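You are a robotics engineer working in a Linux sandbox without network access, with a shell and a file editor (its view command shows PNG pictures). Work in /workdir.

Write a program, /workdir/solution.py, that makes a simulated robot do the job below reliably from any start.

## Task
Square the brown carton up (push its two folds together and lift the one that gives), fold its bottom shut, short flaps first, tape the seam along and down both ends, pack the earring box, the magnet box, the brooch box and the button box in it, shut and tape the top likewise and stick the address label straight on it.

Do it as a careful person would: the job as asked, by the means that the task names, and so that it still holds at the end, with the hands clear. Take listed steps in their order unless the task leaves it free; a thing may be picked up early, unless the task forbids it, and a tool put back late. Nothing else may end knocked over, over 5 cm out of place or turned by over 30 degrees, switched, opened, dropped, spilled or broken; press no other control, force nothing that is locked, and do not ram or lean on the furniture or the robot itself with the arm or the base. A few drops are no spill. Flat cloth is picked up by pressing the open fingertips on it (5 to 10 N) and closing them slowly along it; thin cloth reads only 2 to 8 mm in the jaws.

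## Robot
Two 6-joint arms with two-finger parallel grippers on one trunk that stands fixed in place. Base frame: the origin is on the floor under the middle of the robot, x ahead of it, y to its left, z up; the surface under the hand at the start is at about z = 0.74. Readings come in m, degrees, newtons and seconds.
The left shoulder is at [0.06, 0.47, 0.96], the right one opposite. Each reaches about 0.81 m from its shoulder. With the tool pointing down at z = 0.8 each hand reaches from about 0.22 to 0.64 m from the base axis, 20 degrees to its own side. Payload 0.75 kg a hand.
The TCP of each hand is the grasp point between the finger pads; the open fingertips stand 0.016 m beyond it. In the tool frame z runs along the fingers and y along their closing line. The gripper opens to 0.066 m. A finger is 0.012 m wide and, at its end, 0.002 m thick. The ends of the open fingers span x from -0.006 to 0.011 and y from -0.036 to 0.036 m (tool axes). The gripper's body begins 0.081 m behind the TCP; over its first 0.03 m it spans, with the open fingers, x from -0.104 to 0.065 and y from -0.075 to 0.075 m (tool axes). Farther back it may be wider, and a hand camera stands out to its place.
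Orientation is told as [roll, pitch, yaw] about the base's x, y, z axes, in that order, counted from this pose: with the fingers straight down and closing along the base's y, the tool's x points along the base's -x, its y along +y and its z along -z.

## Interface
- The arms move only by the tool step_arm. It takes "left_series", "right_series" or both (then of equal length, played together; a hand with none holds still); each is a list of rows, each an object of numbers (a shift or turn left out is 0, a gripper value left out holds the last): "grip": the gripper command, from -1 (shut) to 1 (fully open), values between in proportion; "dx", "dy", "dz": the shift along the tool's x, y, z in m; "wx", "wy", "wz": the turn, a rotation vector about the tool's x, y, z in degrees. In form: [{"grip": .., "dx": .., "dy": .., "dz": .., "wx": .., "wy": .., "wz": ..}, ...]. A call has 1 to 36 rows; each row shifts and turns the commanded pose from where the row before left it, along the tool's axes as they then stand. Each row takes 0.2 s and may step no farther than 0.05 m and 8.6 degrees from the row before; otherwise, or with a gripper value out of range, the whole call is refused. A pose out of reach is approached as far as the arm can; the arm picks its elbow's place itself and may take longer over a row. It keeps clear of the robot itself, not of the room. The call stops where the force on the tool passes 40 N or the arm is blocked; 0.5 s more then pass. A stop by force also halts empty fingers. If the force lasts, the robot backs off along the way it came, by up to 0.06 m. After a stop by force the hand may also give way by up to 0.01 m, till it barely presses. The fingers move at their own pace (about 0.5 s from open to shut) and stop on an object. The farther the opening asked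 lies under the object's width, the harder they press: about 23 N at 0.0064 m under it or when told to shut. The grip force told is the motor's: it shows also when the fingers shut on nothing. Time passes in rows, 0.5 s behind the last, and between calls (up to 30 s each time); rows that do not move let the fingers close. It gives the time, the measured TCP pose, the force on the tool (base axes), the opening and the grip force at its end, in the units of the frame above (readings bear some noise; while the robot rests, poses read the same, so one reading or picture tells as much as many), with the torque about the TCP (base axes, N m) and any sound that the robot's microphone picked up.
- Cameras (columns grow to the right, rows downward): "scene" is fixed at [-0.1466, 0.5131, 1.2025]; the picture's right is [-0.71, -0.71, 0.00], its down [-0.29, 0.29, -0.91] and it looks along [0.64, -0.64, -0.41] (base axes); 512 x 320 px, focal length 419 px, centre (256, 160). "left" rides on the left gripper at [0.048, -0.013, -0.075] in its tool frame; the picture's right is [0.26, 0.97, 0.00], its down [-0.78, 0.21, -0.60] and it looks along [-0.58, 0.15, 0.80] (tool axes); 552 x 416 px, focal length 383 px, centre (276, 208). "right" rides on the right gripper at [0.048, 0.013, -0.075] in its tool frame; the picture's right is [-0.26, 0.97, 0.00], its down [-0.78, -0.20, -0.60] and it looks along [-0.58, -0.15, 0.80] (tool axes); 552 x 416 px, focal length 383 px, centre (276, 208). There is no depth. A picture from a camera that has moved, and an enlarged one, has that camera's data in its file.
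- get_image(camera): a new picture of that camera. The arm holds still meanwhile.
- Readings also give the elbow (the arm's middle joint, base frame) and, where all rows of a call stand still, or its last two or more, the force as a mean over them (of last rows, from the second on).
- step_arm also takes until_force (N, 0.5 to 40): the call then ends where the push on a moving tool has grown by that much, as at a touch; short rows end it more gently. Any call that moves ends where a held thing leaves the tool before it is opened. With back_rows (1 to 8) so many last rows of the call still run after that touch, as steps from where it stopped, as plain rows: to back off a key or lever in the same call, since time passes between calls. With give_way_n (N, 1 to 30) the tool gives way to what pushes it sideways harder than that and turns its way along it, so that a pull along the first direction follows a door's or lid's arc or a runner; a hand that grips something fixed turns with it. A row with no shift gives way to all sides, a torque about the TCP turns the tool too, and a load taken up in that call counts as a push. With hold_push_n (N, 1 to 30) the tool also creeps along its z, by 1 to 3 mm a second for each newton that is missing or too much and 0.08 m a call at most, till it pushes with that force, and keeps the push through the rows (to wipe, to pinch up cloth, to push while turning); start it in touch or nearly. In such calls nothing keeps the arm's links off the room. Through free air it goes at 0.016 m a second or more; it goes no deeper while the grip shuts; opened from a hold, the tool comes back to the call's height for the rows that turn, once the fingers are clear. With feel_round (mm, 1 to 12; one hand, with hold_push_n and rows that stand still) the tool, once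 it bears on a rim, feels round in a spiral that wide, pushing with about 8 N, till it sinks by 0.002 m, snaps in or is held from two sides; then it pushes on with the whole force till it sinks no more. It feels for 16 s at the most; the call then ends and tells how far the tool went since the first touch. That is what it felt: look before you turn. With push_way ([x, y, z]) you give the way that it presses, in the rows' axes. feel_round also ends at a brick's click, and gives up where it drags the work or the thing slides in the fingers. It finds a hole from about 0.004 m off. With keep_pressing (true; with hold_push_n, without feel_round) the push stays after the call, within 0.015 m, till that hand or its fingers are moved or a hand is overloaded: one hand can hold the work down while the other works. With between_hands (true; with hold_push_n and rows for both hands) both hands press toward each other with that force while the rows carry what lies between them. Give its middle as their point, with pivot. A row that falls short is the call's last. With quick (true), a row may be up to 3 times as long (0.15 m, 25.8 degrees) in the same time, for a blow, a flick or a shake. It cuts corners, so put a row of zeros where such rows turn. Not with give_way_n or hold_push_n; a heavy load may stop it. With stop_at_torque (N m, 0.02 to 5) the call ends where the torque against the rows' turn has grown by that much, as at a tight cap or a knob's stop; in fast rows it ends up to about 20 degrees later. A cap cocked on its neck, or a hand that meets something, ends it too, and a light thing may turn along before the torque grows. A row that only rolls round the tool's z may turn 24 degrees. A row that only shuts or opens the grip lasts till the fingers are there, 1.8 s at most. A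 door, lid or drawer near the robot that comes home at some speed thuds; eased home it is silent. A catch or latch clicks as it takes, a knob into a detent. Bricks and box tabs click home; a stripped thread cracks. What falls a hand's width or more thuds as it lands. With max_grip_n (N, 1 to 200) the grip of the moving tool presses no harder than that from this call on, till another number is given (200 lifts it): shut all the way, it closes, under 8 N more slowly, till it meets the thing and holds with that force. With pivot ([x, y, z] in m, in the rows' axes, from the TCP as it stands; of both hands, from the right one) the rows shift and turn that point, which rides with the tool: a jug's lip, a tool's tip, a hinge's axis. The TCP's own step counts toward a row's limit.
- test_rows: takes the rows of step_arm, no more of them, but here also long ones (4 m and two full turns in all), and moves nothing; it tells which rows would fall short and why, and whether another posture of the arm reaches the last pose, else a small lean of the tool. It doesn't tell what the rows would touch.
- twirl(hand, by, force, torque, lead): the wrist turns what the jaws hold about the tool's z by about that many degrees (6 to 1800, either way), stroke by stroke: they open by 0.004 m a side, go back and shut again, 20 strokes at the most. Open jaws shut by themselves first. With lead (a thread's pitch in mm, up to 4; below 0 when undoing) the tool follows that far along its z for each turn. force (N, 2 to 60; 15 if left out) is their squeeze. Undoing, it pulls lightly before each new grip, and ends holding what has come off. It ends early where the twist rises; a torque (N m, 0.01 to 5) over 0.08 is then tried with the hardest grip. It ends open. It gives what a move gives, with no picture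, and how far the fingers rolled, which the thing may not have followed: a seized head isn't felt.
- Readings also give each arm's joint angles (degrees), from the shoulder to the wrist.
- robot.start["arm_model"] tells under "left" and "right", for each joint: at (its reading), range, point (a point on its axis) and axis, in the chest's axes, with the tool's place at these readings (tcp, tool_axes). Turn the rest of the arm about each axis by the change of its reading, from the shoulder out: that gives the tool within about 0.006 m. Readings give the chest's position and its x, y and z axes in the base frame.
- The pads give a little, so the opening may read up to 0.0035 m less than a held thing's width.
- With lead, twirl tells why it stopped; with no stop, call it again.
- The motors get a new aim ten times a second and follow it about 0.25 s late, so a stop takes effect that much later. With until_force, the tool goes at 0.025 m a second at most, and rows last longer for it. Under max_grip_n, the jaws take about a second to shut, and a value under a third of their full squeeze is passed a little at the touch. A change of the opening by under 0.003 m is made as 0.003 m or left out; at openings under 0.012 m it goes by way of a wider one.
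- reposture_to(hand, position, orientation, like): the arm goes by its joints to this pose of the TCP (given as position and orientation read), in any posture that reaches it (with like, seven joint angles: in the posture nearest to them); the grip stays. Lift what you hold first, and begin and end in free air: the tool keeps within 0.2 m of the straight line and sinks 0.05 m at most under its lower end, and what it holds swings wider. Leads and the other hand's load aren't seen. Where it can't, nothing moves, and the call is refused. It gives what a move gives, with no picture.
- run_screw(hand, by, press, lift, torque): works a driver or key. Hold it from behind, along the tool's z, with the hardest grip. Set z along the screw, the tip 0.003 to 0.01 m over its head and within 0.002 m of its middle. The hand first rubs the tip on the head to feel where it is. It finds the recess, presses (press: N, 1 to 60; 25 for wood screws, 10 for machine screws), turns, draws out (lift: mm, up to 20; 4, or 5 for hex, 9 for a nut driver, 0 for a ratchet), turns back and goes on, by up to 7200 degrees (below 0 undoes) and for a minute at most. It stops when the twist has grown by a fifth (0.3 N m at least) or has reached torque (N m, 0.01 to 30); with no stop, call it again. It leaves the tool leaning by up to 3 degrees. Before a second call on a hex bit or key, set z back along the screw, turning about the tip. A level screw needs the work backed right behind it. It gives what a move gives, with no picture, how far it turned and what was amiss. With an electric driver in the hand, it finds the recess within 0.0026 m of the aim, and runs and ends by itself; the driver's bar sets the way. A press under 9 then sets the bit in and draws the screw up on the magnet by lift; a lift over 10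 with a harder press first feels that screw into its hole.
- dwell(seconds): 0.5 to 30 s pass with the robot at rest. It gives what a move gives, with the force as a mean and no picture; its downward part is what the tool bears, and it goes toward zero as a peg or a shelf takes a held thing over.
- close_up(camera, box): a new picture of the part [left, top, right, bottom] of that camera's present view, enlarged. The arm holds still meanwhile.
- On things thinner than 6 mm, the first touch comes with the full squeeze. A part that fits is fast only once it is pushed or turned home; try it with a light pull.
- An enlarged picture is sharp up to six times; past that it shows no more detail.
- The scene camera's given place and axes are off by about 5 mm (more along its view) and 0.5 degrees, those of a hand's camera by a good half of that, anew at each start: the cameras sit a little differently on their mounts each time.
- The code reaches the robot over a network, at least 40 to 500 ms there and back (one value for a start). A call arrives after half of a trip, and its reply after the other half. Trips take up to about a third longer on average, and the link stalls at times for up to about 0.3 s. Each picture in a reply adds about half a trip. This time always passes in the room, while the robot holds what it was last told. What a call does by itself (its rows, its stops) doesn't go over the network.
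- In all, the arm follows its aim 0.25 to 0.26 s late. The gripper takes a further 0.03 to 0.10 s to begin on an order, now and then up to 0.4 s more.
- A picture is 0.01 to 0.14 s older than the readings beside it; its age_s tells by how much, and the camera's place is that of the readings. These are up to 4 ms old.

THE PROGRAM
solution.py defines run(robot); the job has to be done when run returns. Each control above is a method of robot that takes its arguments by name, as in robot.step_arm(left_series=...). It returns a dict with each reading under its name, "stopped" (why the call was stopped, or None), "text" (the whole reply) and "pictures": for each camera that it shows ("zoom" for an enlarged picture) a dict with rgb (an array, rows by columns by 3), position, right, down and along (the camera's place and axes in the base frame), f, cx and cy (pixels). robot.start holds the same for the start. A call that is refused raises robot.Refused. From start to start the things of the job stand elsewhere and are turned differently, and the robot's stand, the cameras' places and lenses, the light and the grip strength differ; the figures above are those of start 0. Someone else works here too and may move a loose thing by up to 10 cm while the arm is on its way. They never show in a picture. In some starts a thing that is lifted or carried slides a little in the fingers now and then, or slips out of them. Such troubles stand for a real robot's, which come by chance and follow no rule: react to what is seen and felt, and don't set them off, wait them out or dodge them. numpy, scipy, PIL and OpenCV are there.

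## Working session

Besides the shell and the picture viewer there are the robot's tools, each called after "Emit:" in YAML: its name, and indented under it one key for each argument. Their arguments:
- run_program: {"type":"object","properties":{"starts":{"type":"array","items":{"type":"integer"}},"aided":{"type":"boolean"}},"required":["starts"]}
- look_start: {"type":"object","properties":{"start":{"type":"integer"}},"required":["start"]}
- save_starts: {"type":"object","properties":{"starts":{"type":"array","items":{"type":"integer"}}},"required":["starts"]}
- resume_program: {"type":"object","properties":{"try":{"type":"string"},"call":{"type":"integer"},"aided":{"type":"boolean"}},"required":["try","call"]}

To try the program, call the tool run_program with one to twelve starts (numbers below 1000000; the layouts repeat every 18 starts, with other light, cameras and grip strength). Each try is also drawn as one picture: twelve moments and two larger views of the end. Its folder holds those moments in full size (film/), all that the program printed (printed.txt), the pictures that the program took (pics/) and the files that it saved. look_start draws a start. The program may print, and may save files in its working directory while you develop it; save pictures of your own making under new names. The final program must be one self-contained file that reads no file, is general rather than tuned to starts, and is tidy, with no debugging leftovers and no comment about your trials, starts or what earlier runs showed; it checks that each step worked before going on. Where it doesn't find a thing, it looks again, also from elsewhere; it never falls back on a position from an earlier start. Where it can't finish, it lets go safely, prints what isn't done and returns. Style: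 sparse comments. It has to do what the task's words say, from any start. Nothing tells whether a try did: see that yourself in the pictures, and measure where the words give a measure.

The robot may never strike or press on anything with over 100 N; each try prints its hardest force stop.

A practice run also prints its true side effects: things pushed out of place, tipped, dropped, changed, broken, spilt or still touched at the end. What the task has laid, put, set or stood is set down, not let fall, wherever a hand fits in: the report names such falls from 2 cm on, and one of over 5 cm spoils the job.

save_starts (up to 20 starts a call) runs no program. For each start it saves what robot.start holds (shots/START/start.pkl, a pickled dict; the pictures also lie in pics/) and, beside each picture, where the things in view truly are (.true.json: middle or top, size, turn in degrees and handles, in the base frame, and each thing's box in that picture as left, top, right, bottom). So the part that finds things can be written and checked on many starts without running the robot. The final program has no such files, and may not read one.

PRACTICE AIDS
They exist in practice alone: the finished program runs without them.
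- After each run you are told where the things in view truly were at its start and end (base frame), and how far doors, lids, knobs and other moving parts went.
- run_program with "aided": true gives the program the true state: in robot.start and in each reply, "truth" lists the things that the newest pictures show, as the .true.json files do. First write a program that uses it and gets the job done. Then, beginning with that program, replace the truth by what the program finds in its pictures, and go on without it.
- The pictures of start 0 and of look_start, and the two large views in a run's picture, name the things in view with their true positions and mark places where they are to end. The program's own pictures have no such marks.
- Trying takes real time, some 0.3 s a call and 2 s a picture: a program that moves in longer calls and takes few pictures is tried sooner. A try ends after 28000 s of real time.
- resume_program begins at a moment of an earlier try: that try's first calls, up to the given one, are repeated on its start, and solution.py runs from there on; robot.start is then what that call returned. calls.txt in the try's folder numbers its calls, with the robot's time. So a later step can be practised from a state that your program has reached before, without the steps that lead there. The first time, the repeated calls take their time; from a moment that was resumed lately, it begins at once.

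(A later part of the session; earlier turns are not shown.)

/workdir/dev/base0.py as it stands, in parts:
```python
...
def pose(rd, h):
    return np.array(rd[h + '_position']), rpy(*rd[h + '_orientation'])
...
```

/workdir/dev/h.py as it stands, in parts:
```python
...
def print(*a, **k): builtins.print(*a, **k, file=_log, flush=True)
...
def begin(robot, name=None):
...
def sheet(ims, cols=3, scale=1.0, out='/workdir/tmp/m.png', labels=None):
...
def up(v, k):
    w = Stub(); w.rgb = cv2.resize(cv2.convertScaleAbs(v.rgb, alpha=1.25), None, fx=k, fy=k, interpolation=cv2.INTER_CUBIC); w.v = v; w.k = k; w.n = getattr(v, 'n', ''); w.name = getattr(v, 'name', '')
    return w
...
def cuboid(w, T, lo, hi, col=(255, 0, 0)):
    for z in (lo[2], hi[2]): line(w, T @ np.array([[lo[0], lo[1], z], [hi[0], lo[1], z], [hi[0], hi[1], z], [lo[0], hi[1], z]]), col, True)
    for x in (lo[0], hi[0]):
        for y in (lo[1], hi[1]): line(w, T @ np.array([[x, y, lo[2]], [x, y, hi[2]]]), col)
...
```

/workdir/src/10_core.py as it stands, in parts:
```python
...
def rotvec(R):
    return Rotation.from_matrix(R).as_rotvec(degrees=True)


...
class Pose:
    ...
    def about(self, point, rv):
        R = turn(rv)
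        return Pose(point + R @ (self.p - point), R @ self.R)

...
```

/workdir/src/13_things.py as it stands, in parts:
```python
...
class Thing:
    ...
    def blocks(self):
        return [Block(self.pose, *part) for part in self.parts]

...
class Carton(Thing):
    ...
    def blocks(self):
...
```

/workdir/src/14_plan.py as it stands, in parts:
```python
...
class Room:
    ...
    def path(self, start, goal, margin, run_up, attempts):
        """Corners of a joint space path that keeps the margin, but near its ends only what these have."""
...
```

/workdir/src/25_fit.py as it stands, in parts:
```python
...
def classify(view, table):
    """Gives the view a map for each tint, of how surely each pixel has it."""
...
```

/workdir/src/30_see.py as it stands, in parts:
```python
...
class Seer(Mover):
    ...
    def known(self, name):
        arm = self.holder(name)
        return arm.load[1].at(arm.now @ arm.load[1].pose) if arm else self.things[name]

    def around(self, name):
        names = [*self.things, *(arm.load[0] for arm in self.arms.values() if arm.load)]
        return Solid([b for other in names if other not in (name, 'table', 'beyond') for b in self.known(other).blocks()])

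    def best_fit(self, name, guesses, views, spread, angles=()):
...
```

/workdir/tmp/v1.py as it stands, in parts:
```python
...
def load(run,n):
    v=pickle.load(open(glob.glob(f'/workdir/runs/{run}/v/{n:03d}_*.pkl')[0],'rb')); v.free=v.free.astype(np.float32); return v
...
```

```bash
cd /workdir && cat dev/v1.py dev/h.py dev/go dev/all; ls dev tmp | head -120
```

```text
import sys; sys.path.insert(0,'/workdir/dev')
from t import *
def load(run,n):
    v=pickle.load(open(glob.glob(f'/workdir/runs/{run}/v/{n:03d}_*.pkl')[0],'rb')); v.free=v.free.astype(np.float32); return v
if __name__=='__main__':
    ims=[];lab=[]
    for a in sys.argv[3:]:
        s,ns=a.split(':')
        for n in ns.split(','): v=load(f'{sys.argv[1]}_start{s}',int(n)); ims.append(cv2.convertScaleAbs(v.rgb,alpha=1.2)); lab.append(f'{s}:{n} {v.name}')
    sheet(ims,int(sys.argv[2].split('x')[0]),float(sys.argv[2].split('x')[1]),labels=lab)
import os; os.environ['OMP_NUM_THREADS'] = os.environ['OPENBLAS_NUM_THREADS'] = '1'
import re, sys, os, pickle, json, time, builtins, subprocess
sys.dont_write_bytecode = True
import glob, types
m = types.ModuleType('m'); sys.modules['m'] = m
_src = ''.join(open(f).read() for f in sorted(glob.glob('/workdir/src/*.py')))
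import linecache; linecache.cache['m.py'] = (len(_src), None, _src.splitlines(True), 'm.py')
exec(compile(_src, 'm.py', 'exec'), m.__dict__)
from m import *
cv2.setNumThreads(1); np.set_printoptions(precision=4, suppress=True, linewidth=200)
INRUN = '/runs/' in os.getcwd()
_log = open('log.txt', 'w') if INRUN else None
def print(*a, **k): builtins.print(*a, **k, file=_log, flush=True)
m.print = print
_call = Rig.call
def call(s, name, **k):
    r = _call(s, name, **k); s.n = getattr(s, 'n', 0) + 1; note(s, r)
    if INRUN and name == 'step_arm' and not r.get('stopped'):
        with open('lag.txt', 'a') as f:
            for h, a in s.arms.items():
                if h + '_series' in k: f.write(' '.join(map(str, np.round(np.r_[s.n, a.side, a.inverse(a.command, a.read_q), a.read_q, a.force, r[h + '_torque'], a.drift, a.weight], 3))) + '\n')
    if r.get('stopped'): print('   STOP', s.n, r['stopped'][:150])
    extra = [l for l in r['text'].split('\n') if not l.startswith(('clock', 'left_', 'right_', 'left joints', 'right joints', 'chest', 'stops so far', 'taken', 'stopped')) and 'times; it has' not in l]
    if extra: print('   TEXT', s.n, extra)
    return r
Rig.call = call
_look = Rig.look
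def look(s, name, box=None):
    v = _look(s, name, box); v.truth = {k: t for k, t in s.truth.items() if t['n'] == s.n}; v.n = s.n
    if INRUN:
        os.makedirs('v', exist_ok=True); w = copy.copy(v); w.free = w.free.astype(np.float16); pickle.dump(w, open(f'v/{s.n:03d}_{name}.pkl', 'wb'))
    return v
Rig.look = look
def note(s, r):
    if not hasattr(s, 'truth'): s.truth = {}
    for t in r.get('truth') or []: s.truth[t['name'].replace('brown carton ', '')] = dict(t, n=getattr(s, 'n', 0))
def show(s, *hs):
    for h in hs or HANDS:
        a = s.arms[h]; T = a.now
        print(f"#{s.n} {h[0]} {np.round(T.p, 3)} err {np.round((T.p - a.goal.p) * 1000, 1)} {np.round(rotvec(T.R @ a.goal.R.T), 1)} F {np.round(a.force)} gap {a.gap} q {np.round(a.read_q).astype(int)}")
def state(s, tag=''):
    T = s.truth; c = T.get('brown carton')
    out = f"   {tag}#{s.n} carton {c['centre']} yaw {c['yaw']} tilt {c['tilt']}{'' if c['n'] == s.n else ' OLD'} " if c else f'   {tag}'
    for n, t in sorted(T.items(), key=lambda kv: kv[0].split()[1:] + kv[0].split()[:1]):
        if 'now' in t and t['n'] == s.n: out += ''.join(w[0] for w in n.split()[:2]) + f"={t['now']:.0f} "
    print(out)
def zoom_at(s, p, half):
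    c = s.scene; u, v = c.project(p); r = c.f * half / ((p - c.pose.p) @ c.pose.R[:, 2])
    return s.look('scene', [max(0, u - 1.6 * r), max(0, v - r), min(512, u + 1.6 * r), min(320, v + r)])
class Stub: pass
Top = getattr(m, 'Job', None) or getattr(m, 'Seer', None) or Mover
def mark(s, name, **extra):
    rb = s.robot; s.robot = Stub(); s.robot.start = getattr(s, 'start0', None)
    s.extra = dict(getattr(s, 'extra', {}), **extra)
    pickle.dump(s, open(f'/workdir/ck/{name}.pkl', 'wb')); s.robot = rb
    print('MARK', name, 'call', s.n, os.path.basename(os.getcwd()))
def begin(robot, name=None):
    if name:
        s = pickle.load(open(name if '/' in name else f'/workdir/ck/{name}.pkl', 'rb')); s.robot = robot; s.__class__ = Top
        if robot is None: s.robot = Stub()
        s.robot.start = s.start0
        if robot is None: s.robot.Refused = KeyError
        s.__dict__ = dict(steadied=False, unrolling=False, stacks={1: 0.0, -1: 0.0}) | s.__dict__
        for a in s.arms.values(): a.__dict__ = dict(Arm(a.name, s.start0['arm_model'][a.name]).__dict__, **a.__dict__)
        for a in s.arms.values():
            a.camera = Camera(s.start0['pictures'][a.name]); a.lens = Pose(s.start0[a.name + '_position'], rpy(*s.start0[a.name + '_orientation'])).inv @ a.camera.pose
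        for t in getattr(s, 'things', {}).values():
            if isinstance(t, Carton) and not hasattr(t, 'taped'): t.taped = frozenset()
        s.things = {**getattr(s, 'things', {}), **fixtures(s)}
        for t in s.things.values(): t.outlines = {}
        for k in BOXES:
            if k in s.things and not isinstance(s.things[k], Box): s.things[k] = Box(k, s.things[k].pose)
        if 'gun' in s.things: s.things['gun'].parts = GUN
        for a in s.arms.values():
            if a.load and a.load[0] == 'gun': a.load[1].parts = GUN; a.load[1].outlines = {}
    else:
        s = Top(robot); s.n = 0; s.start0 = robot.start; s.extra = {}; note(s, robot.start)
    return s
def fresh():
    st = pickle.load(open('/workdir/shots/0/start.pkl', 'rb')); rb = Stub(); rb.start = st
    s = Top(rb); s.start0 = st; s.n = 0; s.extra = {}; s.truth = {}
    return s
def last(k=1): return subprocess.getoutput(f'/workdir/dev/L {k}')
def views(run=None):
    run = run or last()
    if '/' not in run: run = '/workdir/runs/' + run
    V = {int(os.path.basename(f).split('_')[0]): pickle.load(open(f, 'rb')) for f in sorted(glob.glob(run + '/v/*.pkl'))}
    for v in V.values():
        v.free = v.free.astype(np.float32) if hasattr(v, 'free') else np.where(v.clear, 9, 0).astype(np.float32)
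    return dict(sorted(V.items()))
def sheet(ims, cols=3, scale=1.0, out='/workdir/tmp/m.png', labels=None):
    from PIL import Image, ImageDraw
    L = []
    for i, a in enumerate(ims):
        lab = labels[i] if labels else ''
        if hasattr(a, 'rgb'): lab = lab or f'{getattr(a, "n", "")} {getattr(a, "name", "")}'; a = a.rgb
        im = Image.fromarray(a).convert('RGB'); im = im.resize((int(im.width * scale), int(im.height * scale)), Image.LANCZOS)
        ImageDraw.Draw(im).text((3, 3), lab, fill=(255, 255, 0)); L.append(im)
    w = max(i.width for i in L); rows = [L[i:i + cols] for i in range(0, len(L), cols)]; hs = [max(i.height for i in r) for r in rows]
    W = Image.new('RGB', (w * min(cols, len(L)), sum(hs)))
    for j, r in enumerate(rows):
        for i, im in enumerate(r): W.paste(im, (i * w, sum(hs[:j])))
    W.save(out)
def up(v, k):
    w = Stub(); w.rgb = cv2.resize(cv2.convertScaleAbs(v.rgb, alpha=1.25), None, fx=k, fy=k, interpolation=cv2.INTER_CUBIC); w.v = v; w.k = k; w.n = getattr(v, 'n', ''); w.name = getattr(v, 'name', '')
    return w
def line(w, P, col=(255, 0, 0), closed=False):
    P = np.asarray(P)
    if (((P - w.v.pose.p) @ w.v.pose.R[:, 2]) < 0.005).any(): return
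    uv = (w.v.project(P) + 0.5) * w.k - 0.5
    cv2.polylines(w.rgb, [np.round(np.clip(uv, -9000, 9000) * 16).astype(np.int32)], closed, col, 1, cv2.LINE_AA, 4)
def cuboid(w, T, lo, hi, col=(255, 0, 0)):
    for z in (lo[2], hi[2]): line(w, T @ np.array([[lo[0], lo[1], z], [hi[0], lo[1], z], [hi[0], hi[1], z], [lo[0], hi[1], z]]), col, True)
    for x in (lo[0], hi[0]):
        for y in (lo[1], hi[1]): line(w, T @ np.array([[x, y, lo[2]], [x, y, hi[2]]]), col)
def tpose(t): return Pose(t['centre'], turn(Z * t['yaw']))
def cam_mount(g, hand):
    a0 = Pose(g.start0[hand + '_position'], rpy(*g.start0[hand + '_orientation']))
    return a0.inv @ Camera(g.start0['pictures'][hand]).pose @ g.arms[hand].mount
def shot(g, hand, p, half):
    a = g.arms[hand]; v = Camera(g.start0['pictures'][hand]); v.pose = a.now @ cam_mount(g, hand)
    c = v.project(p); r = v.f * half / norm(p - v.pose.p)
    return g.look(hand, [max(0, c[0] - 1.33 * r), max(0, c[1] - r), min(552, c[0] + 1.33 * r), min(416, c[1] + r)])
def gaze(g, hand, R, at, dist):
    """tool pose with axes R whose camera sees `at` between the fingertips"""
    M = cam_mount(g, hand); d = unit(vec(-0.012, 0, 0.016) - M.p)
    return Pose(at - R @ (M.p + d * dist), R)
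def rect(v, T, z, x0, x1, y0, y1, res=0.0005, grid=0.02):
    xs = np.arange(x0, x1, res); ys = np.arange(y1, y0, -res)
    P = np.stack([*np.meshgrid(xs, ys), np.full((len(ys), len(xs)), z)], -1)
    uv = v.project(T @ P).astype(np.float32)
    im = cv2.remap(cv2.convertScaleAbs(v.rgb, alpha=1.25), uv[..., 0], uv[..., 1], cv2.INTER_LINEAR)
    if grid:
        for x in np.arange(np.ceil(x0 / grid), x1 / grid) * grid:
            c = int(round((x - x0) / res)); im[::3, min(c, im.shape[1] - 1)] = (0, 255, 255); cv2.putText(im, f'{x*1000:.0f}', (c + 1, 9), 0, 0.3, (255, 255, 0))
        for y in np.arange(np.ceil(y0 / grid), y1 / grid) * grid:
            c = int(round((y1 - y) / res)); im[min(c, im.shape[0] - 1), ::3] = (0, 255, 255); cv2.putText(im, f'{y*1000:.0f}', (0, c - 1), 0, 0.3, (255, 255, 0))
    return im
DRY = bool(os.environ.get('DRY'))
if DRY:
    _play = Rig.play
    def play(s, tracks, **k):
        for h, t in tracks.items():
            a = s.arms[h]; Q = np.array([a.q] + t); mg = [a.margin(q) for q in Q]; i = int(np.argmin(mg))
            jump = np.abs(np.diff(Q, axis=0)).max()
            flag = mg[i] < 3 or jump > 14 or np.abs(Q[:, 4]).min() < 8
            if flag or os.environ['DRY'] == '2': builtins.print(f"#{s.n + 1} {h[0]} n={len(t)} end {np.round(Q[-1]).astype(int)} margin {mg[i]:.0f} at {np.round(Q[i]).astype(int)} jump {jump:.0f} q5min {np.abs(Q[:, 4]).min():.0f} {'<<<' if flag else ''}")
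        return _play(s, tracks, **k)
    Rig.play = play
    def call(s, name, **k):
        s.n += 1
        for a in s.arms.values(): a.read_q = a.q - a.offset; a.read = a.forward(a.read_q)
        return dict(s.reading, stopped=None, text='', pictures={n: s.start0['pictures'][k.get('camera', 'scene')] for n in ('left', 'right', 'scene', 'zoom')})
    Rig.call = call
    _rep = Rig.reposture
    def mark(s, name, **k):
        if 'LAYOUT' in os.environ: pickle.dump(s, open(f"/workdir/ck/dry_{name.rsplit('_', 1)[0]}_{os.environ['LAYOUT']}.pkl", 'wb'))
    def show(*a): pass
    def state(*a): pass
def why(g, hand, poses, gap=None, touch=(), instead=None, beside=()):
    a = g.arms[hand]; out = []
    for q in a.postures(poses[0]):
        qs = a.track(poses, q); c, r = a.body(qs, each(gap, hand)); worst = []
        for name, t in {**g.things, **(instead or {})}.items():
            if not t: continue
            d = Solid(t.blocks()).distance(c.reshape(-1, 3)).reshape(len(c), -1) - r
            if name in touch: d = d[:, :27]
            worst.append((round(d.min() * 1000), name, int(d.min(0).argmin()), f'{d.min(1).argmin()}/{len(qs)}'))
        o = g.arms[HANDS[1 - HANDS.index(hand)]]
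        for k, oq in enumerate(beside): d = between((c, r), o.body(oq)) - 0.01; worst.append((round(d.min() * 1000), 'arm', int(d.min(0).argmin()), k))
        k = int(np.argmin([a.margin(x) for x in qs]))
        out.append(f'm {a.margin(qs):.0f} {np.round(qs[k]).astype(int)} q5 {np.abs(qs[:, 4]).min():.0f} {min(worst)}')
    return ' | '.join(out)
def short(o): return re.sub(r'<bound method Job.(\w+) of [^>]*>>', r'\1', short_(o))
def short_(o): return re.sub(r'np.(?:float|int)64\(([^)]*)\)', r'\1', re.sub(r'(\.\d{3})\d+', r'\1', str(o)))
_enter = Mover.enter
def enter_(s, way, options, what, gap=None, touch=(), instead=None, beside=(), **k):
    t0 = time.process_time(); keep = Mover.choose; got = []
    def choose(*a, **kk):
        r = keep(*a, **kk); Mover.choose = keep
        if r:
            sc = {h[0]: (round(s.arms[h].margin(qs)), round(1000 * Room(s, h, touch, instead, beside).clearance(qs, each(gap, h)).min())) for h, qs in r[1].items()}
            print(f'#{s.n} {what}:', short(r[0]), str(sc).replace("'", ''), f'{time.process_time() - t0:.0f}s')
        else:
            shown = 0
            for o in sorted(options, key=lambda o: o[0]):
                w = way(*o[1:])
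                if w and shown < 3:
                    shown += 1
                    for h, p in w.items(): print('  WHY', what, short(o), h, why(s, h, p, gap, touch, instead, beside))
        return r
    Mover.choose = choose
    return _enter(s, way, options, what, gap, touch, instead, beside, **k)
Mover.enter = enter_
_path = Room.path
def path_(s, a, b, margin, u, n):
    r = _path(s, a, b, margin, u, n); c = s.clearance(np.array([a, b])) * 1000
    if (r is None and u) or (r and c.min() < -6): print(f'   path {s.arm.name} {margin} {"FAILED" if r is None else len(r)} ends {c.round()}')
    return r
Room.path = path_
#!/bin/bash
# go CK 'python statements'  -> writes solution.py
cat > /workdir/solution.py <<EOF
import sys; sys.path.insert(0, '/workdir/dev')
from t import *
def run(robot):
    g = begin(robot, '$1'.replace('@', tag_of()))
    try:
$(echo "$2" | sed 's/^/        /')
    except Trouble as e:
        print('TROUBLE', e); mark(g, 'trouble_' + tag_of())
EOF
#!/usr/bin/env python3
# all [-v] layouts... : dry run of the whole job
import sys, os; os.environ['DRY']='1'; os.environ['OMP_NUM_THREADS']='1'; os.environ['OPENBLAS_NUM_THREADS']='1'; sys.path.insert(0,'/workdir/dev')
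from t import *
import io, contextlib, traceback
from multiprocessing import Pool
a=sys.argv[1:]; last_='label'
first_='clear'
if a and a[0][0].isalpha(): last_=a.pop(0)
if a and a[0][0].isalpha(): first_,last_=last_,a.pop(0)
def one(n):
    out=io.StringIO(); t0=time.time()
    with contextlib.redirect_stdout(out):
        os.environ['LAYOUT']=str(n)+'f'*('FAULT' in os.environ); g=begin(None,f'see_{n}'); names=NAMES
        if first_!='clear':
            ck=f'dry_{names[names.index(first_)-1]}_{n}'
            if not os.path.exists(f'/workdir/ck/{ck}.pkl'): return f'{n}: no checkpoint'
            g=begin(None,ck)
        try:
            if 'FAULT' in os.environ:
                rng=np.random.default_rng(int(os.environ['FAULT'])*100+n); at=sorted(rng.integers(g.n+3,400,size=3).tolist()); play=Rig.play
                def faulty(s,tracks,**k):
                    if at and s.n>=at[0]:
                        at.pop(0); cut=int(rng.integers(1,len(next(iter(tracks.values())))+1)); play(s,{h:t[:cut] for h,t in tracks.items()},**k)
                        for h in tracks:
                            if s.arms[h].load and s.arms[h].load[0] in BOXES and rng.random()<0.3: s.arms[h].gap=0.0; builtins.print('SLIP')
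                        raise Trouble('injected')
                    return play(s,tracks,**k)
                Rig.play=faulty
                try: whole(g,first_)
                finally: Rig.play=play
                L=out.getvalue().split('\n'); T=[l[8:70]+' @'+L[i+1][9:].replace(' > move > play','').replace(' > travel','').replace(' > enter','')[:60] for i,l in enumerate(L) if l.startswith('TROUBLE') and 'injected' not in l]
                end='ok' if 'UNDONE []' in out.getvalue() and not T else ('done' if 'UNDONE []' in out.getvalue() else 'UNDONE')+''.join('\n    '+t for t in T[:3])
            else: steps(g,first_,last_); end='ok'
        except Trouble as e: end=str(e)
        except Exception: end=traceback.format_exc().strip().split('\n')[-1][:120]; builtins.print(traceback.format_exc())
    s=out.getvalue(); open(f'/workdir/tmp/dry_{n}.txt','w').write(s)
    L=s.split('\n'); step=[l for l in L if l.startswith('==')][-1]
    return f'{n}: {step} {end} ({time.time()-t0:.0f}s)'+''.join('\n     '+l[:210] for l in [l for l in L if 'WHY' in l][-int(os.environ.get('W',1)):] if end!='ok')
with Pool(2) as p:
    for r in p.imap(one,[int(x) for x in a] or range(18)): builtins.print(r,flush=True)
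dev:
L
__pycache__
all
ba0.py
ba1.py
base0.py
build.py
design.py
dry
e1.py
go
h.py
lag
lib.py
mont.py
ov.py
p.py
plot.py
sq
su
sub.py
sv
t.py
tcal.py
top.py
tp
v1.py
x.py

tmp:
a.py
a.txt
b.py
b.txt
ba_009_start12.pkl
ba_009_start7.pkl
col.pkl
dry_0.txt
dry_1.txt
dry_10.txt
dry_11.txt
dry_12.txt
dry_13.txt
dry_14.txt
dry_15.txt
dry_16.txt
dry_17.txt
dry_2.txt
dry_3.txt
dry_4.txt
dry_5.txt
dry_6.txt
dry_7.txt
dry_8.txt
dry_9.txt
e.py
f1.py
fs.py
fs2.py
fs3.py
k0.py
k1.py
k2.py
k3.py
k4.py
k5.py
k6.py
k7.py
k_0.pkl
k_1.pkl
k_10.pkl
k_11.pkl
k_12.pkl
k_13.pkl
k_14.pkl
k_15.pkl
k_16.pkl
k_17.pkl
k_2.pkl
k_3.pkl
k_4.pkl
k_5.pkl
k_6.pkl
k_7.pkl
k_8.pkl
k_9.pkl
l1.py
l2.py
l3.py
lab.txt
lay.py
m.png
m1.png
o1.py
o1.txt
o2.py
o2.txt
old_arm.py
old_rig.py
reach.py
s0.png
scenes0.png
scenes1.png
scenes2.png
sq.py
t1.py
t2.py
tp.py
tp2.py
tp3.py
v1.py
```

```bash
cd /workdir && cat dev/t.py; ls runs/081_start29/v | tail -40 | tr '\n' ' '; echo; grep -n "TROUBLE" -A1 runs/081_start{29,35,21}/log.txt | cut -c1-200; ls ck | grep trouble | tr '\n' ' '
```

```text
"""truth helpers"""
from h import *
WALLS = ['brown carton', 'right wall', 'back wall', 'left wall']; SIDES = ['front', 'right', 'back', 'left']
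def true_carton(T, guess, n=None):
    T = {k: t for k, t in T.items() if n is None or t['n'] >= n}
    c = guess.at(guess.pose); pts = []
    for k in range(4):
        if WALLS[k] in T:
            pts.append((3 * k, T[WALLS[k]]['centre']))
            if k: c.angles[0] = 180 - T[WALLS[k]]['now'] if k == 2 else T[WALLS[k]]['now']
        for e, end in enumerate(('bottom', 'top')):
            t = T.get(f'{SIDES[k]} {end} flap')
            if t: pts.append((3 * k + 1 + e, t['centre'])); c.angles[1 + k + 4 * e] = t['now']
    if len(pts) < 3: return None
    L = c.at(Pose(0 * Z)).blocks(); A = np.array([L[i].pose.p for i, _ in pts]); B = np.array([p for _, p in pts])
    def res(x): return np.r_[((Pose(x[:3], turn(x[3:]) @ guess.pose.R) @ A) - B).ravel(), x[3:] * 1e-6]
    r = least_squares(res, np.r_[guess.pose.p, 0, 0, 0], x_scale=[0.01] * 3 + [3] * 3); x = r.x
    c.pose = Pose(x[:3], turn(x[3:]) @ guess.pose.R); c.miss = np.abs(r.fun).max()
    return c
def true_thing(g, name, n=None):
    T = g.truth
    if name == 'carton': return true_carton(T, g.things.get('carton') or Carton(Pose((0.4, -0.1, 0.8), spin(2, -90) @ spin(0, 90))), n)
    t = T.get({'gun': 'red tape gun', 'feeder': 'address label', 'leaflet': 'carton leaflet'}.get(name, name))
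    if not t or (n is not None and t['n'] < n): return None
    P = tpose(t)
    if name in BOXES: return Box(name, P @ Pose(-Z * BOXES[name][2] / 2, spin(2, 90 * (name[:2] == 'br'))))
    if name == 'gun': return Thing(P, GUN)
    if name == 'feeder': return Thing(flat(*(P @ vec(0, 0.026, 0))[:2], t['yaw']), FEEDER)
    if name == 'leaflet': return leaflet(flat(*(P @ vec(0, -0.099, 0))[:2], t['yaw'] + 90))
def world(g, flat_carton=True):
    g.things = fixtures(g)
    for name in [*BOXES, 'gun', 'feeder', 'leaflet'] + ['carton'] * flat_carton:
        t = true_thing(g, name)
        if t: g.things[name] = t
        elif name == 'leaflet': g.things[name] = leaflet(flat(0.618 + 0.05 * (g.truth['address label']['centre'][0] > 0.61), -0.2, 0))
        else: print('no truth for', name)
    foot = g.things['leaflet'].pose
    if not hasattr(g, 'gun_home'): g.gun_home = g.things['gun'].pose
    g.edge = 0.255 + 0.05 * (g.truth['address label']['centre'][0] > 0.61)
    g.depth = float(np.clip((foot @ vec(0, -0.13 - foot.p[1], 0))[0] - 0.19, 0.385, 0.44))
def describe(c):
    if isinstance(c, Carton): return f'{ints(c.middle.p * 1000)} yaw {c.yaw:.0f} roll {heading(c.pose.R[2, [2, 1]]):.0f} {ints(c.angles)}'
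    return f'{ints(c.pose.p * 1000)} yaw {c.yaw:.0f}'
def find_gauge(g):
    A = []
    for name in ['carton', *BOXES]:
        T = true_thing(g, name)
        if T is None or name not in g.things: continue
        for loc in ([(0, 0, 0.013)] if name in BOXES else [(-0.1, -0.075, 0.1), (0.25, -0.075, 0.1), (-0.1, -0.075, -0.1), (0.25, -0.075, -0.1)]):
            A.append((T.pose @ vec(*loc), g.things[name].pose @ vec(*loc)))
    if len(A) < 5: return
    A = np.array(A); R = Rotation.align_vectors(A[:, 1] - A[:, 1].mean(0), A[:, 0] - A[:, 0].mean(0))[0].as_matrix()
    g.gauge = Pose(A[:, 1].mean(0) - R @ A[:, 0].mean(0), R)
def ints(v): return str(np.round(v).astype(int).tolist()).replace(', ', ',')
def versus(g, name, n):
    if not hasattr(g, 'gauge') or not g.truth: return ''
    try: T = true_thing(g, name, n)
    except Exception as e: return repr(e)
    if T is None: return 'no truth'
    mine = g.known(name); T = T.at(g.gauge @ T.pose)
    if g.holder(name):
        t = g.truth['red tape gun' if name == 'gun' else name]
        return 'err ' + ints((mine.pose @ (Z * (BOXES[name][2] / 2 if name in BOXES else 0)) - g.gauge @ vec(*t['centre'])) * 1000)
    s = 'err ' + ints((mine.middle.p - T.middle.p) * 1000) + f' {wrap(mine.yaw - T.yaw, 90):.1f}'
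    if name == 'carton': s += ' ' + ints(mine.angles - T.angles) * bool(np.abs(mine.angles - T.angles).max() > 5)
    elif name in BOXES and g.truth[name]['tilt'] > 2: s += f" TILT {g.truth[name]['tilt']}"
    return s
_fit = Fit.__init__; _best = Seer.best_fit; LAST = {}
def fit_(f, *a, **k): _fit(f, *a, **k); LAST['fit'] = f
Fit.__init__ = fit_
def best_(g, *a, **k): LAST['fit'] = f = _best(g, *a, **k); return f
Seer.best_fit = best_
def logged(f):
    def w(g, name, *a, **k):
        if DRY: return True
        n = g.n + 1; old = g.known(name); t0 = time.process_time()
        try: r = f(g, name, *a, **k)
        finally:
            F = LAST['fit']; new = g.known(name); d = np.abs(new.corner_points() - old.corner_points()).max() * 1000
            print(f"   {f.__name__[:3]} #{n}-{g.n} {name} {describe(new)} d{d:.0f} a{F.agreement:.2f}/{len(F.hits)} s{F.doubt[:3].max() * 1000:.1f}", versus(g, name, n), f'{time.process_time() - t0:.0f}s')
        if r is False: print('   MOVED?')
        return r
    return w
Seer.observe = logged(Seer.observe); Seer.unmoved = logged(Seer.unmoved)
def tag_of(): return os.path.basename(os.getcwd()).split('start')[-1] if INRUN else 'dry'
if DRY:
    _grip = Rig.grip
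    def grip(g, hand, gap, **k):
        _grip(g, hand, gap, **k); a = g.arms[hand]
        if gap == 0:
            for name, t in g.things.items():
                if name in BOXES and norm(t.pose.p - a.now.p) < 0.04: gap = t.size[1]
                if name == 'gun' and norm(t.pose.p - a.now.p) < 0.08: gap = 0.0218
        a.gap = gap; return gap
    Rig.grip = grip
    def press(g, hand, pose, force, at, most=0): g.move(**{hand: pose}); return 0.0
    Job.press = press
    Seer.glance = lambda *a, **k: []
    Job.is_taped = lambda g: g.carton.roll in g.carton.taped

NAMES = 'see clear stand shut seal turn fill shut2 seal2 label'.split()
_stock = Seer.take_stock
def stock(g, v): _stock(g, v); find_gauge(g)
Seer.take_stock = stock
_steps = Job.steps
def marked(g):
    def wrap_(name, f):
        def step(): print('==', name, g.n, g.reading['clock'], time.strftime('%H:%M')); f(); mark(g, f'{name}_{tag_of()}')
        step.__name__ = name
        return step
    return [(n, wrap_(k, f)) for k, (n, f) in zip(NAMES, _steps(g))][NAMES.index(getattr(g, 'first', 'see')):]
class Late(BaseException): pass
def whole(g, first='see', hours=3.0):
    g.first = first; Job.steps = marked; t0 = time.time(); call = Rig.call
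    def timed(s, *a, **k):
        if time.time() - t0 > hours * 3600: raise Late
        return call(s, *a, **k)
    Rig.call = timed
    try: print('UNDONE', g.work(), g.n, g.reading['clock'], time.strftime('%H:%M'), 'cpu', round(time.process_time()))
    except Late: print('LATE', g.n, g.reading['clock'], 'cpu', round(time.process_time()))
    finally: Rig.call = call
def succeeds(g, action, *a, **k):
    try: action(*a, **k); return True
    except Exception as e:
        print('TROUBLE', g.n, action.__name__, repr(e)); import traceback
        print('      at', ' > '.join(f.name for f in traceback.extract_tb(e.__traceback__) if f.filename == 'm.py'))
        if not isinstance(e, Trouble): print(traceback.format_exc()[-900:])
        g.troubles = getattr(g, 'troubles', 0) + 1
        if g.troubles < 4 and not DRY: mark(g, f'trouble{g.troubles}_{tag_of()}')
        return False
Job.succeeds = succeeds
def told(f):
    def w(g, *a, **k): r = f(g, *a, **k); print(f'   {f.__name__}{short(a)} -> {r} #{g.n}'); return r
    return w
if DRY: Seer.review = lambda g: None; Seer.contains = lambda g, n: g.carton.lid.apart(g.things[n].pose)[0] < 0.12; Seer.check_grip = lambda g, n: None
else:
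    Seer.contains = told(Seer.contains); Seer.follow = told(Seer.follow); Seer.check_grip = logged(Seer.check_grip)
def steps(g, first, last=None):
    S = list(zip(NAMES, [f for _, f in g.steps()])); names = NAMES
    for name, f in S[names.index(first):names.index(last or names[-1]) + 1]:
        print('==', name, g.n); f(); mark(g, f'{name}_{tag_of()}')
def spy(g, *names):
    for name in names:
        def wrap_(f, name=name):
            def w(s, *a, **k):
                r = f(s, *a, **k)
                if not DRY:
                    n = s.n + 1; zoom_at(s, s.carton.lid.p, 0.15); c = true_thing(s, 'carton', n); t = s.truth.get('red tape gun'); e = ''
                    if s.holder('gun') and t['n'] >= n: e = 'gun true-model ' + ints(s.carton.lid.R.T @ (s.gauge @ vec(*t['centre']) - s.known('gun').pose.p) * 1000) + ' roller ' + ints(s.carton.lid.inv @ (s.known('gun').pose @ ROLLER) * 1000)
                    print(f'   {name} -> {r} #{s.n}', c and describe(c.at(s.gauge @ c.pose)), 'F', ints(s.left.force), ints(s.right.force), 'gap', s.right.gap, e)
                return r
            return w
        setattr(Job, name, wrap_(getattr(Job, name)))
def gun_state(g, tag=''):
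    if DRY: return
    n = g.n + 1; g.look('right'); t = g.truth['red tape gun']; T = g.right.now; M = T @ GUN_GRIP.inv
    c, h = M.inv @ vec(*t['centre']), M.inv @ vec(*t['handles'][0]); d = c - h
    print(f"   gun {tag} #{g.n} {'OLD' if t['n'] < n else ''} centre in model {np.round(c * 1000)} droop {np.degrees(np.arctan2(-d[2], d[0])):.1f} inplane {np.degrees(np.arctan2(d[1], d[0])) - 10.2:.1f} gap {g.right.gap} t {g.reading['clock']}")
def landmarks(g, run):
    V = list(views(run).values())[:23]
    for v in V: v.pose = g.scene.pose if v.name == 'scene' else g.arms[v.name].true_camera(v.told, v.read_q)
    F = [features(v) for v in V]; P, S = link_features(V, F, 0.005); D = []; W = []
    for i, p, u, w in S:
        f = F[int(i)]; k = np.abs(f[0] - (u, w)).sum(1).argmin()
        if norm(V[int(i)].project(P[int(p)]) - (u, w)) < 1.5: D.append(f[1][k]); W.append(P[int(p)])
    return np.array(W), np.array(D)
def locate(v, L):
    px, d = features(v); W, D = L
    cost = 2 - 2 * d @ D.T; cost[np.linalg.norm(px[:, None] - v.project(W)[None], axis=2) > 60] = 9
    k = cost.argmin(1); ok = cost.min(1) < 0.25; A, B = W[k[ok]], px[ok]; p0 = v.pose
    K = np.array([[v.f, 0, v.centre[0]], [0, v.f, v.centre[1]], [0, 0, 1]])
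    if ok.sum() < 8: return None
    good, r, t, inl = cv2.solvePnPRansac(A, B, K, None, reprojectionError=1.5, iterationsCount=3000)
    if not good: return None
    inl = inl[:, 0]; r, t = cv2.solvePnPRefineLM(A[inl], B[inl], K, None, r, t)
    return Pose(t[:, 0], cv2.Rodrigues(r)[0]).inv, len(inl)
_versus = versus
def versus(g, name, n):
    if name != 'label': return _versus(g, name, n)
    t = g.truth.get('address label'); mine = g.known(name); P = mine.corner_points()
    return f"err {ints(((P.min(0) + P.max(0)) / 2 - g.gauge @ vec(*t['centre'])) * 1000)} yaw {wrap(mine.yaw - t['yaw'] - heading(g.gauge.R[:, 0]), 90):.1f} droop {mine.angles[0]:.0f} true {t['tilt']} {t['foot_top_z']}" if t and t['n'] >= n and hasattr(g, 'gauge') else ''
_drag = Job.drag
def drag_(g, *m_): print('   DRAG', short([ints(np.r_[m_[0]] * 1000), *m_[1:]]), 'from', ints(g.carton.ground.p[:2] * 1000), round(g.carton.yaw, 1)); _drag(g, *m_); print('   NOW', ints(g.carton.ground.p[:2] * 1000), round(g.carton.yaw, 1))
drag_.__name__ = 'drag'; Job.drag = drag_
855_left.pkl 856_right.pkl 857_scene.pkl 865_left.pkl 866_right.pkl 867_scene.pkl 868_scene.pkl 873_left.pkl 874_right.pkl 875_scene.pkl 883_left.pkl 884_right.pkl 885_scene.pkl 886_scene.pkl 889_left.pkl 890_right.pkl 891_scene.pkl 898_right.pkl 899_scene.pkl 901_left.pkl 906_scene.pkl 908_right.pkl 909_scene.pkl 911_left.pkl 913_left.pkl 920_left.pkl 921_right.pkl 922_scene.pkl 923_scene.pkl 925_left.pkl 926_right.pkl 927_scene.pkl 935_left.pkl 936_right.pkl 937_scene.pkl 938_scene.pkl 942_scene.pkl 996_scene.pkl 998_right.pkl 999_scene.pkl 
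runs/081_start29/log.txt:19:TROUBLE 89 clear Trouble('a move stopped short: stopped in row 1 (left hand): the force on the tool passed its limit at 48 N (the readings are from after the stop); the com
runs/081_start29/log.txt-20-      at clear_boxes > park > put_by > set_down > let_go > grip > play
--
runs/081_start29/log.txt:235:TROUBLE 903 seal2 Trouble('a move stopped short: out of reach')
runs/081_start29/log.txt-236-      at seal > tape > sight_gun > observe > look_at > travel > play
--
runs/081_start29/log.txt:298:TROUBLE 1029 seal2 Trouble('the tape does not cover the seam')
runs/081_start29/log.txt-299-      at seal
--
runs/081_start29/log.txt:361:TROUBLE 1164 seal2 Trouble('the tape does not cover the seam')
runs/081_start29/log.txt-362-      at seal
--
runs/081_start29/log.txt:409:TROUBLE 1268 seal2 Trouble('the gun is not to be seen')
runs/081_start29/log.txt-410-      at seal > stow_gun > return_gun > sight_gun > observe
--
runs/081_start35/log.txt:163:TROUBLE 728 seal Trouble('the gun is not to be seen')
runs/081_start35/log.txt-164-      at seal > stow_gun > return_gun > sight_gun > observe
--
runs/081_start35/log.txt:219:TROUBLE 872 seal Trouble('the gun is not to be seen')
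runs/081_start35/log.txt-220-      at seal > stow_gun > return_gun > sight_gun > observe
--
runs/081_start35/log.txt:302:TROUBLE 1200 seal2 Trouble('a move stopped short: stopped in row 7 (right hand): the held thing left the tool; the commanded pose is now the measured one')
runs/081_start35/log.txt-303-      at seal > tape > sight_gun > enter > travel > play
--
runs/081_start35/log.txt:308:TROUBLE 1208 w Trouble('a move stopped short: out of reach')
runs/081_start35/log.txt-309-      at observe > look_at > travel > play
--
runs/081_start21/log.txt:12:TROUBLE 63 clear Trouble('a move stopped short: stopped in row 4 (left hand): the held thing left the tool; the commanded pose is now the measured one')
runs/081_start21/log.txt-13-      at clear_boxes > park > take_box > move > play
--
runs/081_start21/log.txt:125:TROUBLE 401 seal Trouble('the tape does not cover the seam')
runs/081_start21/log.txt-126-      at seal
--
runs/081_start21/log.txt:182:TROUBLE 509 seal Trouble('a move stopped short: stopped in row 21 (right hand): the held thing left the tool; the commanded pose is now the measured one')
runs/081_start21/log.txt-183-      at seal > stow_gun > return_gun > enter > travel > play
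--
runs/081_start21/log.txt:186:TROUBLE 537 find_load Trouble('the gun is not to be seen')
runs/081_start21/log.txt-187-      at find_load > observe
--
runs/081_start21/log.txt:192:TROUBLE 542 seal Trouble('a move stopped short: out of reach')
runs/081_start21/log.txt-193-      at seal > is_taped > tape_on > look_at > travel > play
--
runs/081_start21/log.txt:207:TROUBLE 597 seal Trouble('the gun is not to be seen')
runs/081_start21/log.txt-208-      at seal > stow_gun > take_gun > reach > follow > observe
trouble.pkl trouble1_18.pkl trouble1_21.pkl trouble1_22.pkl trouble1_24.pkl trouble1_25.pkl trouble1_26.pkl trouble1_27.pkl trouble1_28.pkl trouble1_29.pkl trouble1_31.pkl trouble1_35.pkl trouble2_18.pkl trouble2_21.pkl trouble2_22.pkl trouble2_24.pkl trouble2_25.pkl trouble2_27.pkl trouble2_28.pkl trouble2_29.pkl trouble2_35.pkl trouble3_18.pkl trouble3_21.pkl trouble3_22.pkl trouble3_25.pkl trouble3_27.pkl trouble3_29.pkl trouble3_35.pkl trouble_0.pkl trouble_1.pkl 
```

```bash
cd /workdir && ls -t tmp/*.py | head -5; cat tmp/l2.py | head -40
```

```text
tmp/tp2.py
tmp/fs2.py
tmp/fs3.py
tmp/fs.py
tmp/l3.py
import numpy as np, glob
for f in sorted(glob.glob('runs/081_start*/lag.txt')):
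    L=np.loadtxt(f); out=[]
    for s in (1,-1):
        A=L[L[:,1]==s]; k=np.flatnonzero(A[:-1,12]*A[1:,12]<0)
        out.append(len(k))
    print(f[14:16],out,end='; ')
```

```bash
cd /workdir && sed -n 150,166p runs/081_start35/log.txt | cut -c1-220; ls runs/081_start35/v | awk -F_ '$1>=705 && $1<=730' | tr '\n' ' '
cat > tmp/g1.py <<'EOF'
import sys; sys.path.insert(0,'/workdir/dev')
from t import *
from v1 import load
g=begin(None,'trouble1_35')
import glob
ns=[int(os.path.basename(f).split('_')[0]) for f in glob.glob('/workdir/runs/081_start35/v/*.pkl')]
V=[classify(v,g.tables[v.name]) for v in (load('081_start35',n) for n in sorted(ns) if 712<=n<=728)]
print([(v.n,v.name) for v in V])
gun=g.known('gun'); arm=g.right
def draw(thing,V):
    ims=[]
    for v in V:
        w=up(v,1.0)
        for b in thing.blocks(): cuboid(w,b.pose,-b.half,b.half,(0,255,0))
        ims.append(w)
    sheet(ims,3,0.9)
for spread in (g.HELD,(0.008,0.004,0.008,6,8,6),(0.008,0.004,0.008,10,8,10)):
    f=g.best_fit('gun',[gun],V,spread)
    d=arm.now.inv@f.thing.pose@gun.pose.inv@arm.now
    print(spread,round(f.agreement,2),len(f.hits),np.round(f.doubt,4),np.round(d.p*1000),np.round(rotvec(d.R),1), 'vs nominal', np.round(rotvec((arm.now.inv@f.thing.pose@GUN_GRIP).R),1))
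draw(f.thing,V[:6])
EOF
python3 tmp/g1.py
```

```text
   TEXT 687 ['heard: rip']
      [-104.    0.   12.] [-100.   -3.    3.] 5 0.0228 [  0.6 -17.6  -3.5]
   TEXT 689 ['heard: snap, rip']
      [-121.   -0.  -12.] [-110.   -2.  -13.] 11 0.0241 [-4.7 22.8 -3.4]
   TEXT 692 ['heard: rip']
      [-121.   -0.  -30.] [-110.   -2.  -32.] 11 0.0241 [-4.5  6.1  1.6]
      [-121.   -0.  -45.] [-110.   -2.  -47.] 11 0.0241 [-5.1  6.   0.2]
      [-121.   -0.  -60.] [-109.   -1.  -57.] 11 0.0241 [-6.7  8.4  2.7]
      [-121.   -0.  -76.] [-111.    1.  -69.] 11 0.0241 [-7.8 10.7  5.4]
   TEXT 702 ['heard: snap']
   obs #706-711 carton [402,-134,863] yaw -41 roll -0 [88,90,90,90,90,3,0,0,1] d11 a0.82/241 s1.4 err [0,-1,0] 0.0  1s
#711 hold the gun up: [0.13, 0.09, 80] {r: (35, 61)} 0s
   obs #713-728 gun [516,-233,1162] yaw -34 d13 a0.43/327 s1.1 err [1,-5,13] 7s
TROUBLE 728 seal Trouble('the gun is not to be seen')
      at seal > stow_gun > return_gun > sight_gun > observe
MARK trouble1_35 call 728 081_start35
   obs #731-742 carton [401,-134,863] yaw -41 roll -1 [88,91,87,92,103,2,-1,0,0] d18 a0.80/666 s0.8 err [-1,-1,0] 0.2 [0,1,-3,2,13,0,-1,-1,0] 13s
706_scene.pkl 710_left.pkl 711_scene.pkl 713_right.pkl 714_scene.pkl 716_left.pkl 718_left.pkl 720_left.pkl 722_left.pkl 724_left.pkl 726_left.pkl 728_left.pkl [(713, 'right'), (714, 'scene'), (716, 'left'), (718, 'left'), (720, 'left'), (722, 'left'), (724, 'left'), (726, 'left'), (728, 'left')]
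(0.008, 0.002, 0.008, 1.2, 8, 1.2) 0.44 359 [0.0008 0.0011 0.0008 0.6946 0.4799 0.7051] [ 8.  5. 14.] [-0.8 -0.7  3.1] vs nominal [-1.1 -0.9  3.4]
(0.008, 0.004, 0.008, 6, 8, 6) 0.47 351 [0.0008 0.001  0.0009 0.7939 0.5247 0.7854] [ 6.  2. 14.] [-3.2 -1.   6.1] vs nominal [-3.5 -1.2  6.4]
(0.008, 0.004, 0.008, 10, 8, 10) 0.47 348 [0.0009 0.0011 0.0009 0.8197 0.5351 0.8243] [ 6.  2. 14.] [-3.3 -1.1  6.2] vs nominal [-3.5 -1.3  6.5]
```

View /workdir/tmp/m.png

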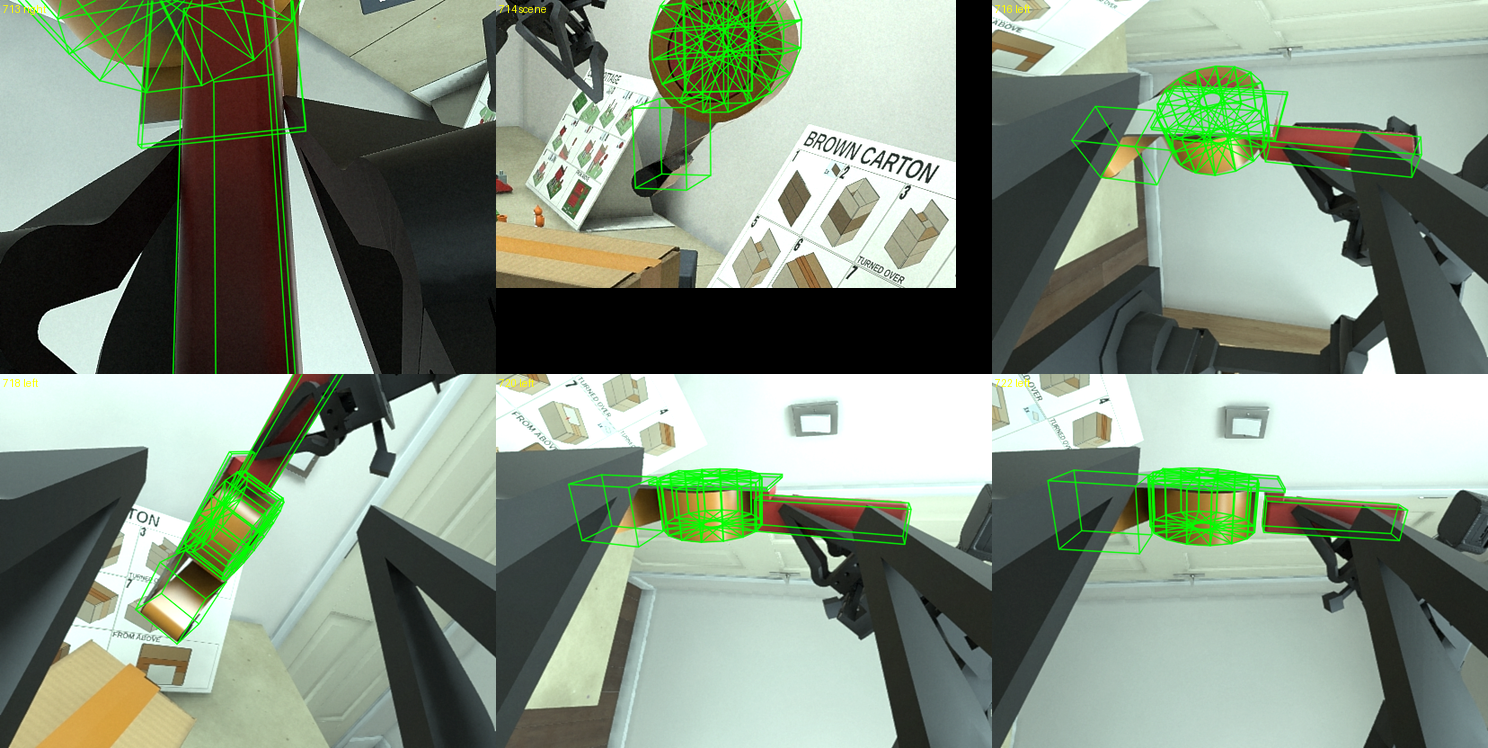

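```bash
cd /workdir && cat > tmp/g1.py <<'EOF'
import sys; sys.path.insert(0,'/workdir/dev')
from t import *
from v1 import load
import glob
def case(ck,run,a,b):
    g=begin(None,ck)
    ns=[int(os.path.basename(f).split('_')[0]) for f in glob.glob(f'/workdir/runs/{run}/v/*.pkl')]
    V=[classify(v,g.tables[v.name]) for v in (load(run,n) for n in sorted(ns) if a<=n<=b)]
    return g,V
def draw(thing,V):
    ims=[]
    for v in V:
        w=up(v,1.0)
        for b in thing.blocks()[:5]: cuboid(w,b.pose,-b.half,b.half,(0,255,0))
        ims.append(w)
    sheet(ims,3,0.9)
if __name__=='__main__':
  for ck,a,b in (('trouble1_35',712,728),('trouble2_35',856,872)):
    g,V=case(ck,'081_start35',a,b)
    gun=g.known('gun'); arm=g.right
    print('prior vs nominal', np.round(((arm.now@GUN_GRIP.inv).inv@gun.pose).p*1000), np.round(rotvec(((arm.now@GUN_GRIP.inv).inv@gun.pose).R),1),arm.gap)
    R=[]
    for slid,swing,inpl in product((-0.015,0,0.015,0.03,0.045),(0,-9,9),(0,-6,6)):
        guess=gun.at(gun.pose.about(arm.now.p,arm.now.R[:,1]*swing+gun.pose.R[:,2]*inpl)+gun.pose.R[:,0]*slid)
        f=Fit(guess,V,g.around('gun'),(0.008,0.003,0.008,4,8,4),arm.now); R.append((f.score,slid,swing,inpl,f))
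    R.sort(key=lambda r:-r[0])
    for sc,slid,swing,inpl,f in R[:4]:
        d=(arm.now@GUN_GRIP.inv).inv@f.thing.pose
        print(round(sc),slid,swing,inpl,round(f.agreement,2),len(f.hits),'TCP in gun',np.round(f.thing.pose.inv@arm.now.p*1000), np.round(rotvec(d.R),1))
    if a==712: draw(R[0][-1].thing,V[:6])
EOF
python3 tmp/g1.py
```

```text
prior vs nominal [ 2. -0. -2.] [ 0.   0.2 -0.4] 0.0235
34 0.015 0 0 0.49 351 TCP in gun [-69. -18.  -2.] [ 2.9  1.1 -6.1]
32 0.045 9 -6 0.48 353 TCP in gun [-70. -19.  -1.] [ 2.9  1.  -6.4]
31 0.045 0 -6 0.48 348 TCP in gun [-70. -18.  -1.] [ 2.9  1.1 -6.8]
29 0.03 0 -6 0.48 349 TCP in gun [-70. -18.  -2.] [ 2.9  1.3 -6.8]
prior vs nominal [-2. -1. -3.] [ 0.1  1.  -0.3] 0.0231
60 -0.015 -9 0 0.53 459 TCP in gun [-56. -21.  -2.] [-6.2  2.4 -8. ]
60 -0.015 0 -6 0.52 468 TCP in gun [-57. -20.  -1.] [-6.1  2.4 -8.1]
58 0 -9 6 0.52 468 TCP in gun [-58. -18.  -1.] [-6.2  2.1 -6.6]
58 0 -9 0 0.51 490 TCP in gun [-57. -19.  -1.] [-5.9  2.4 -7.4]
```

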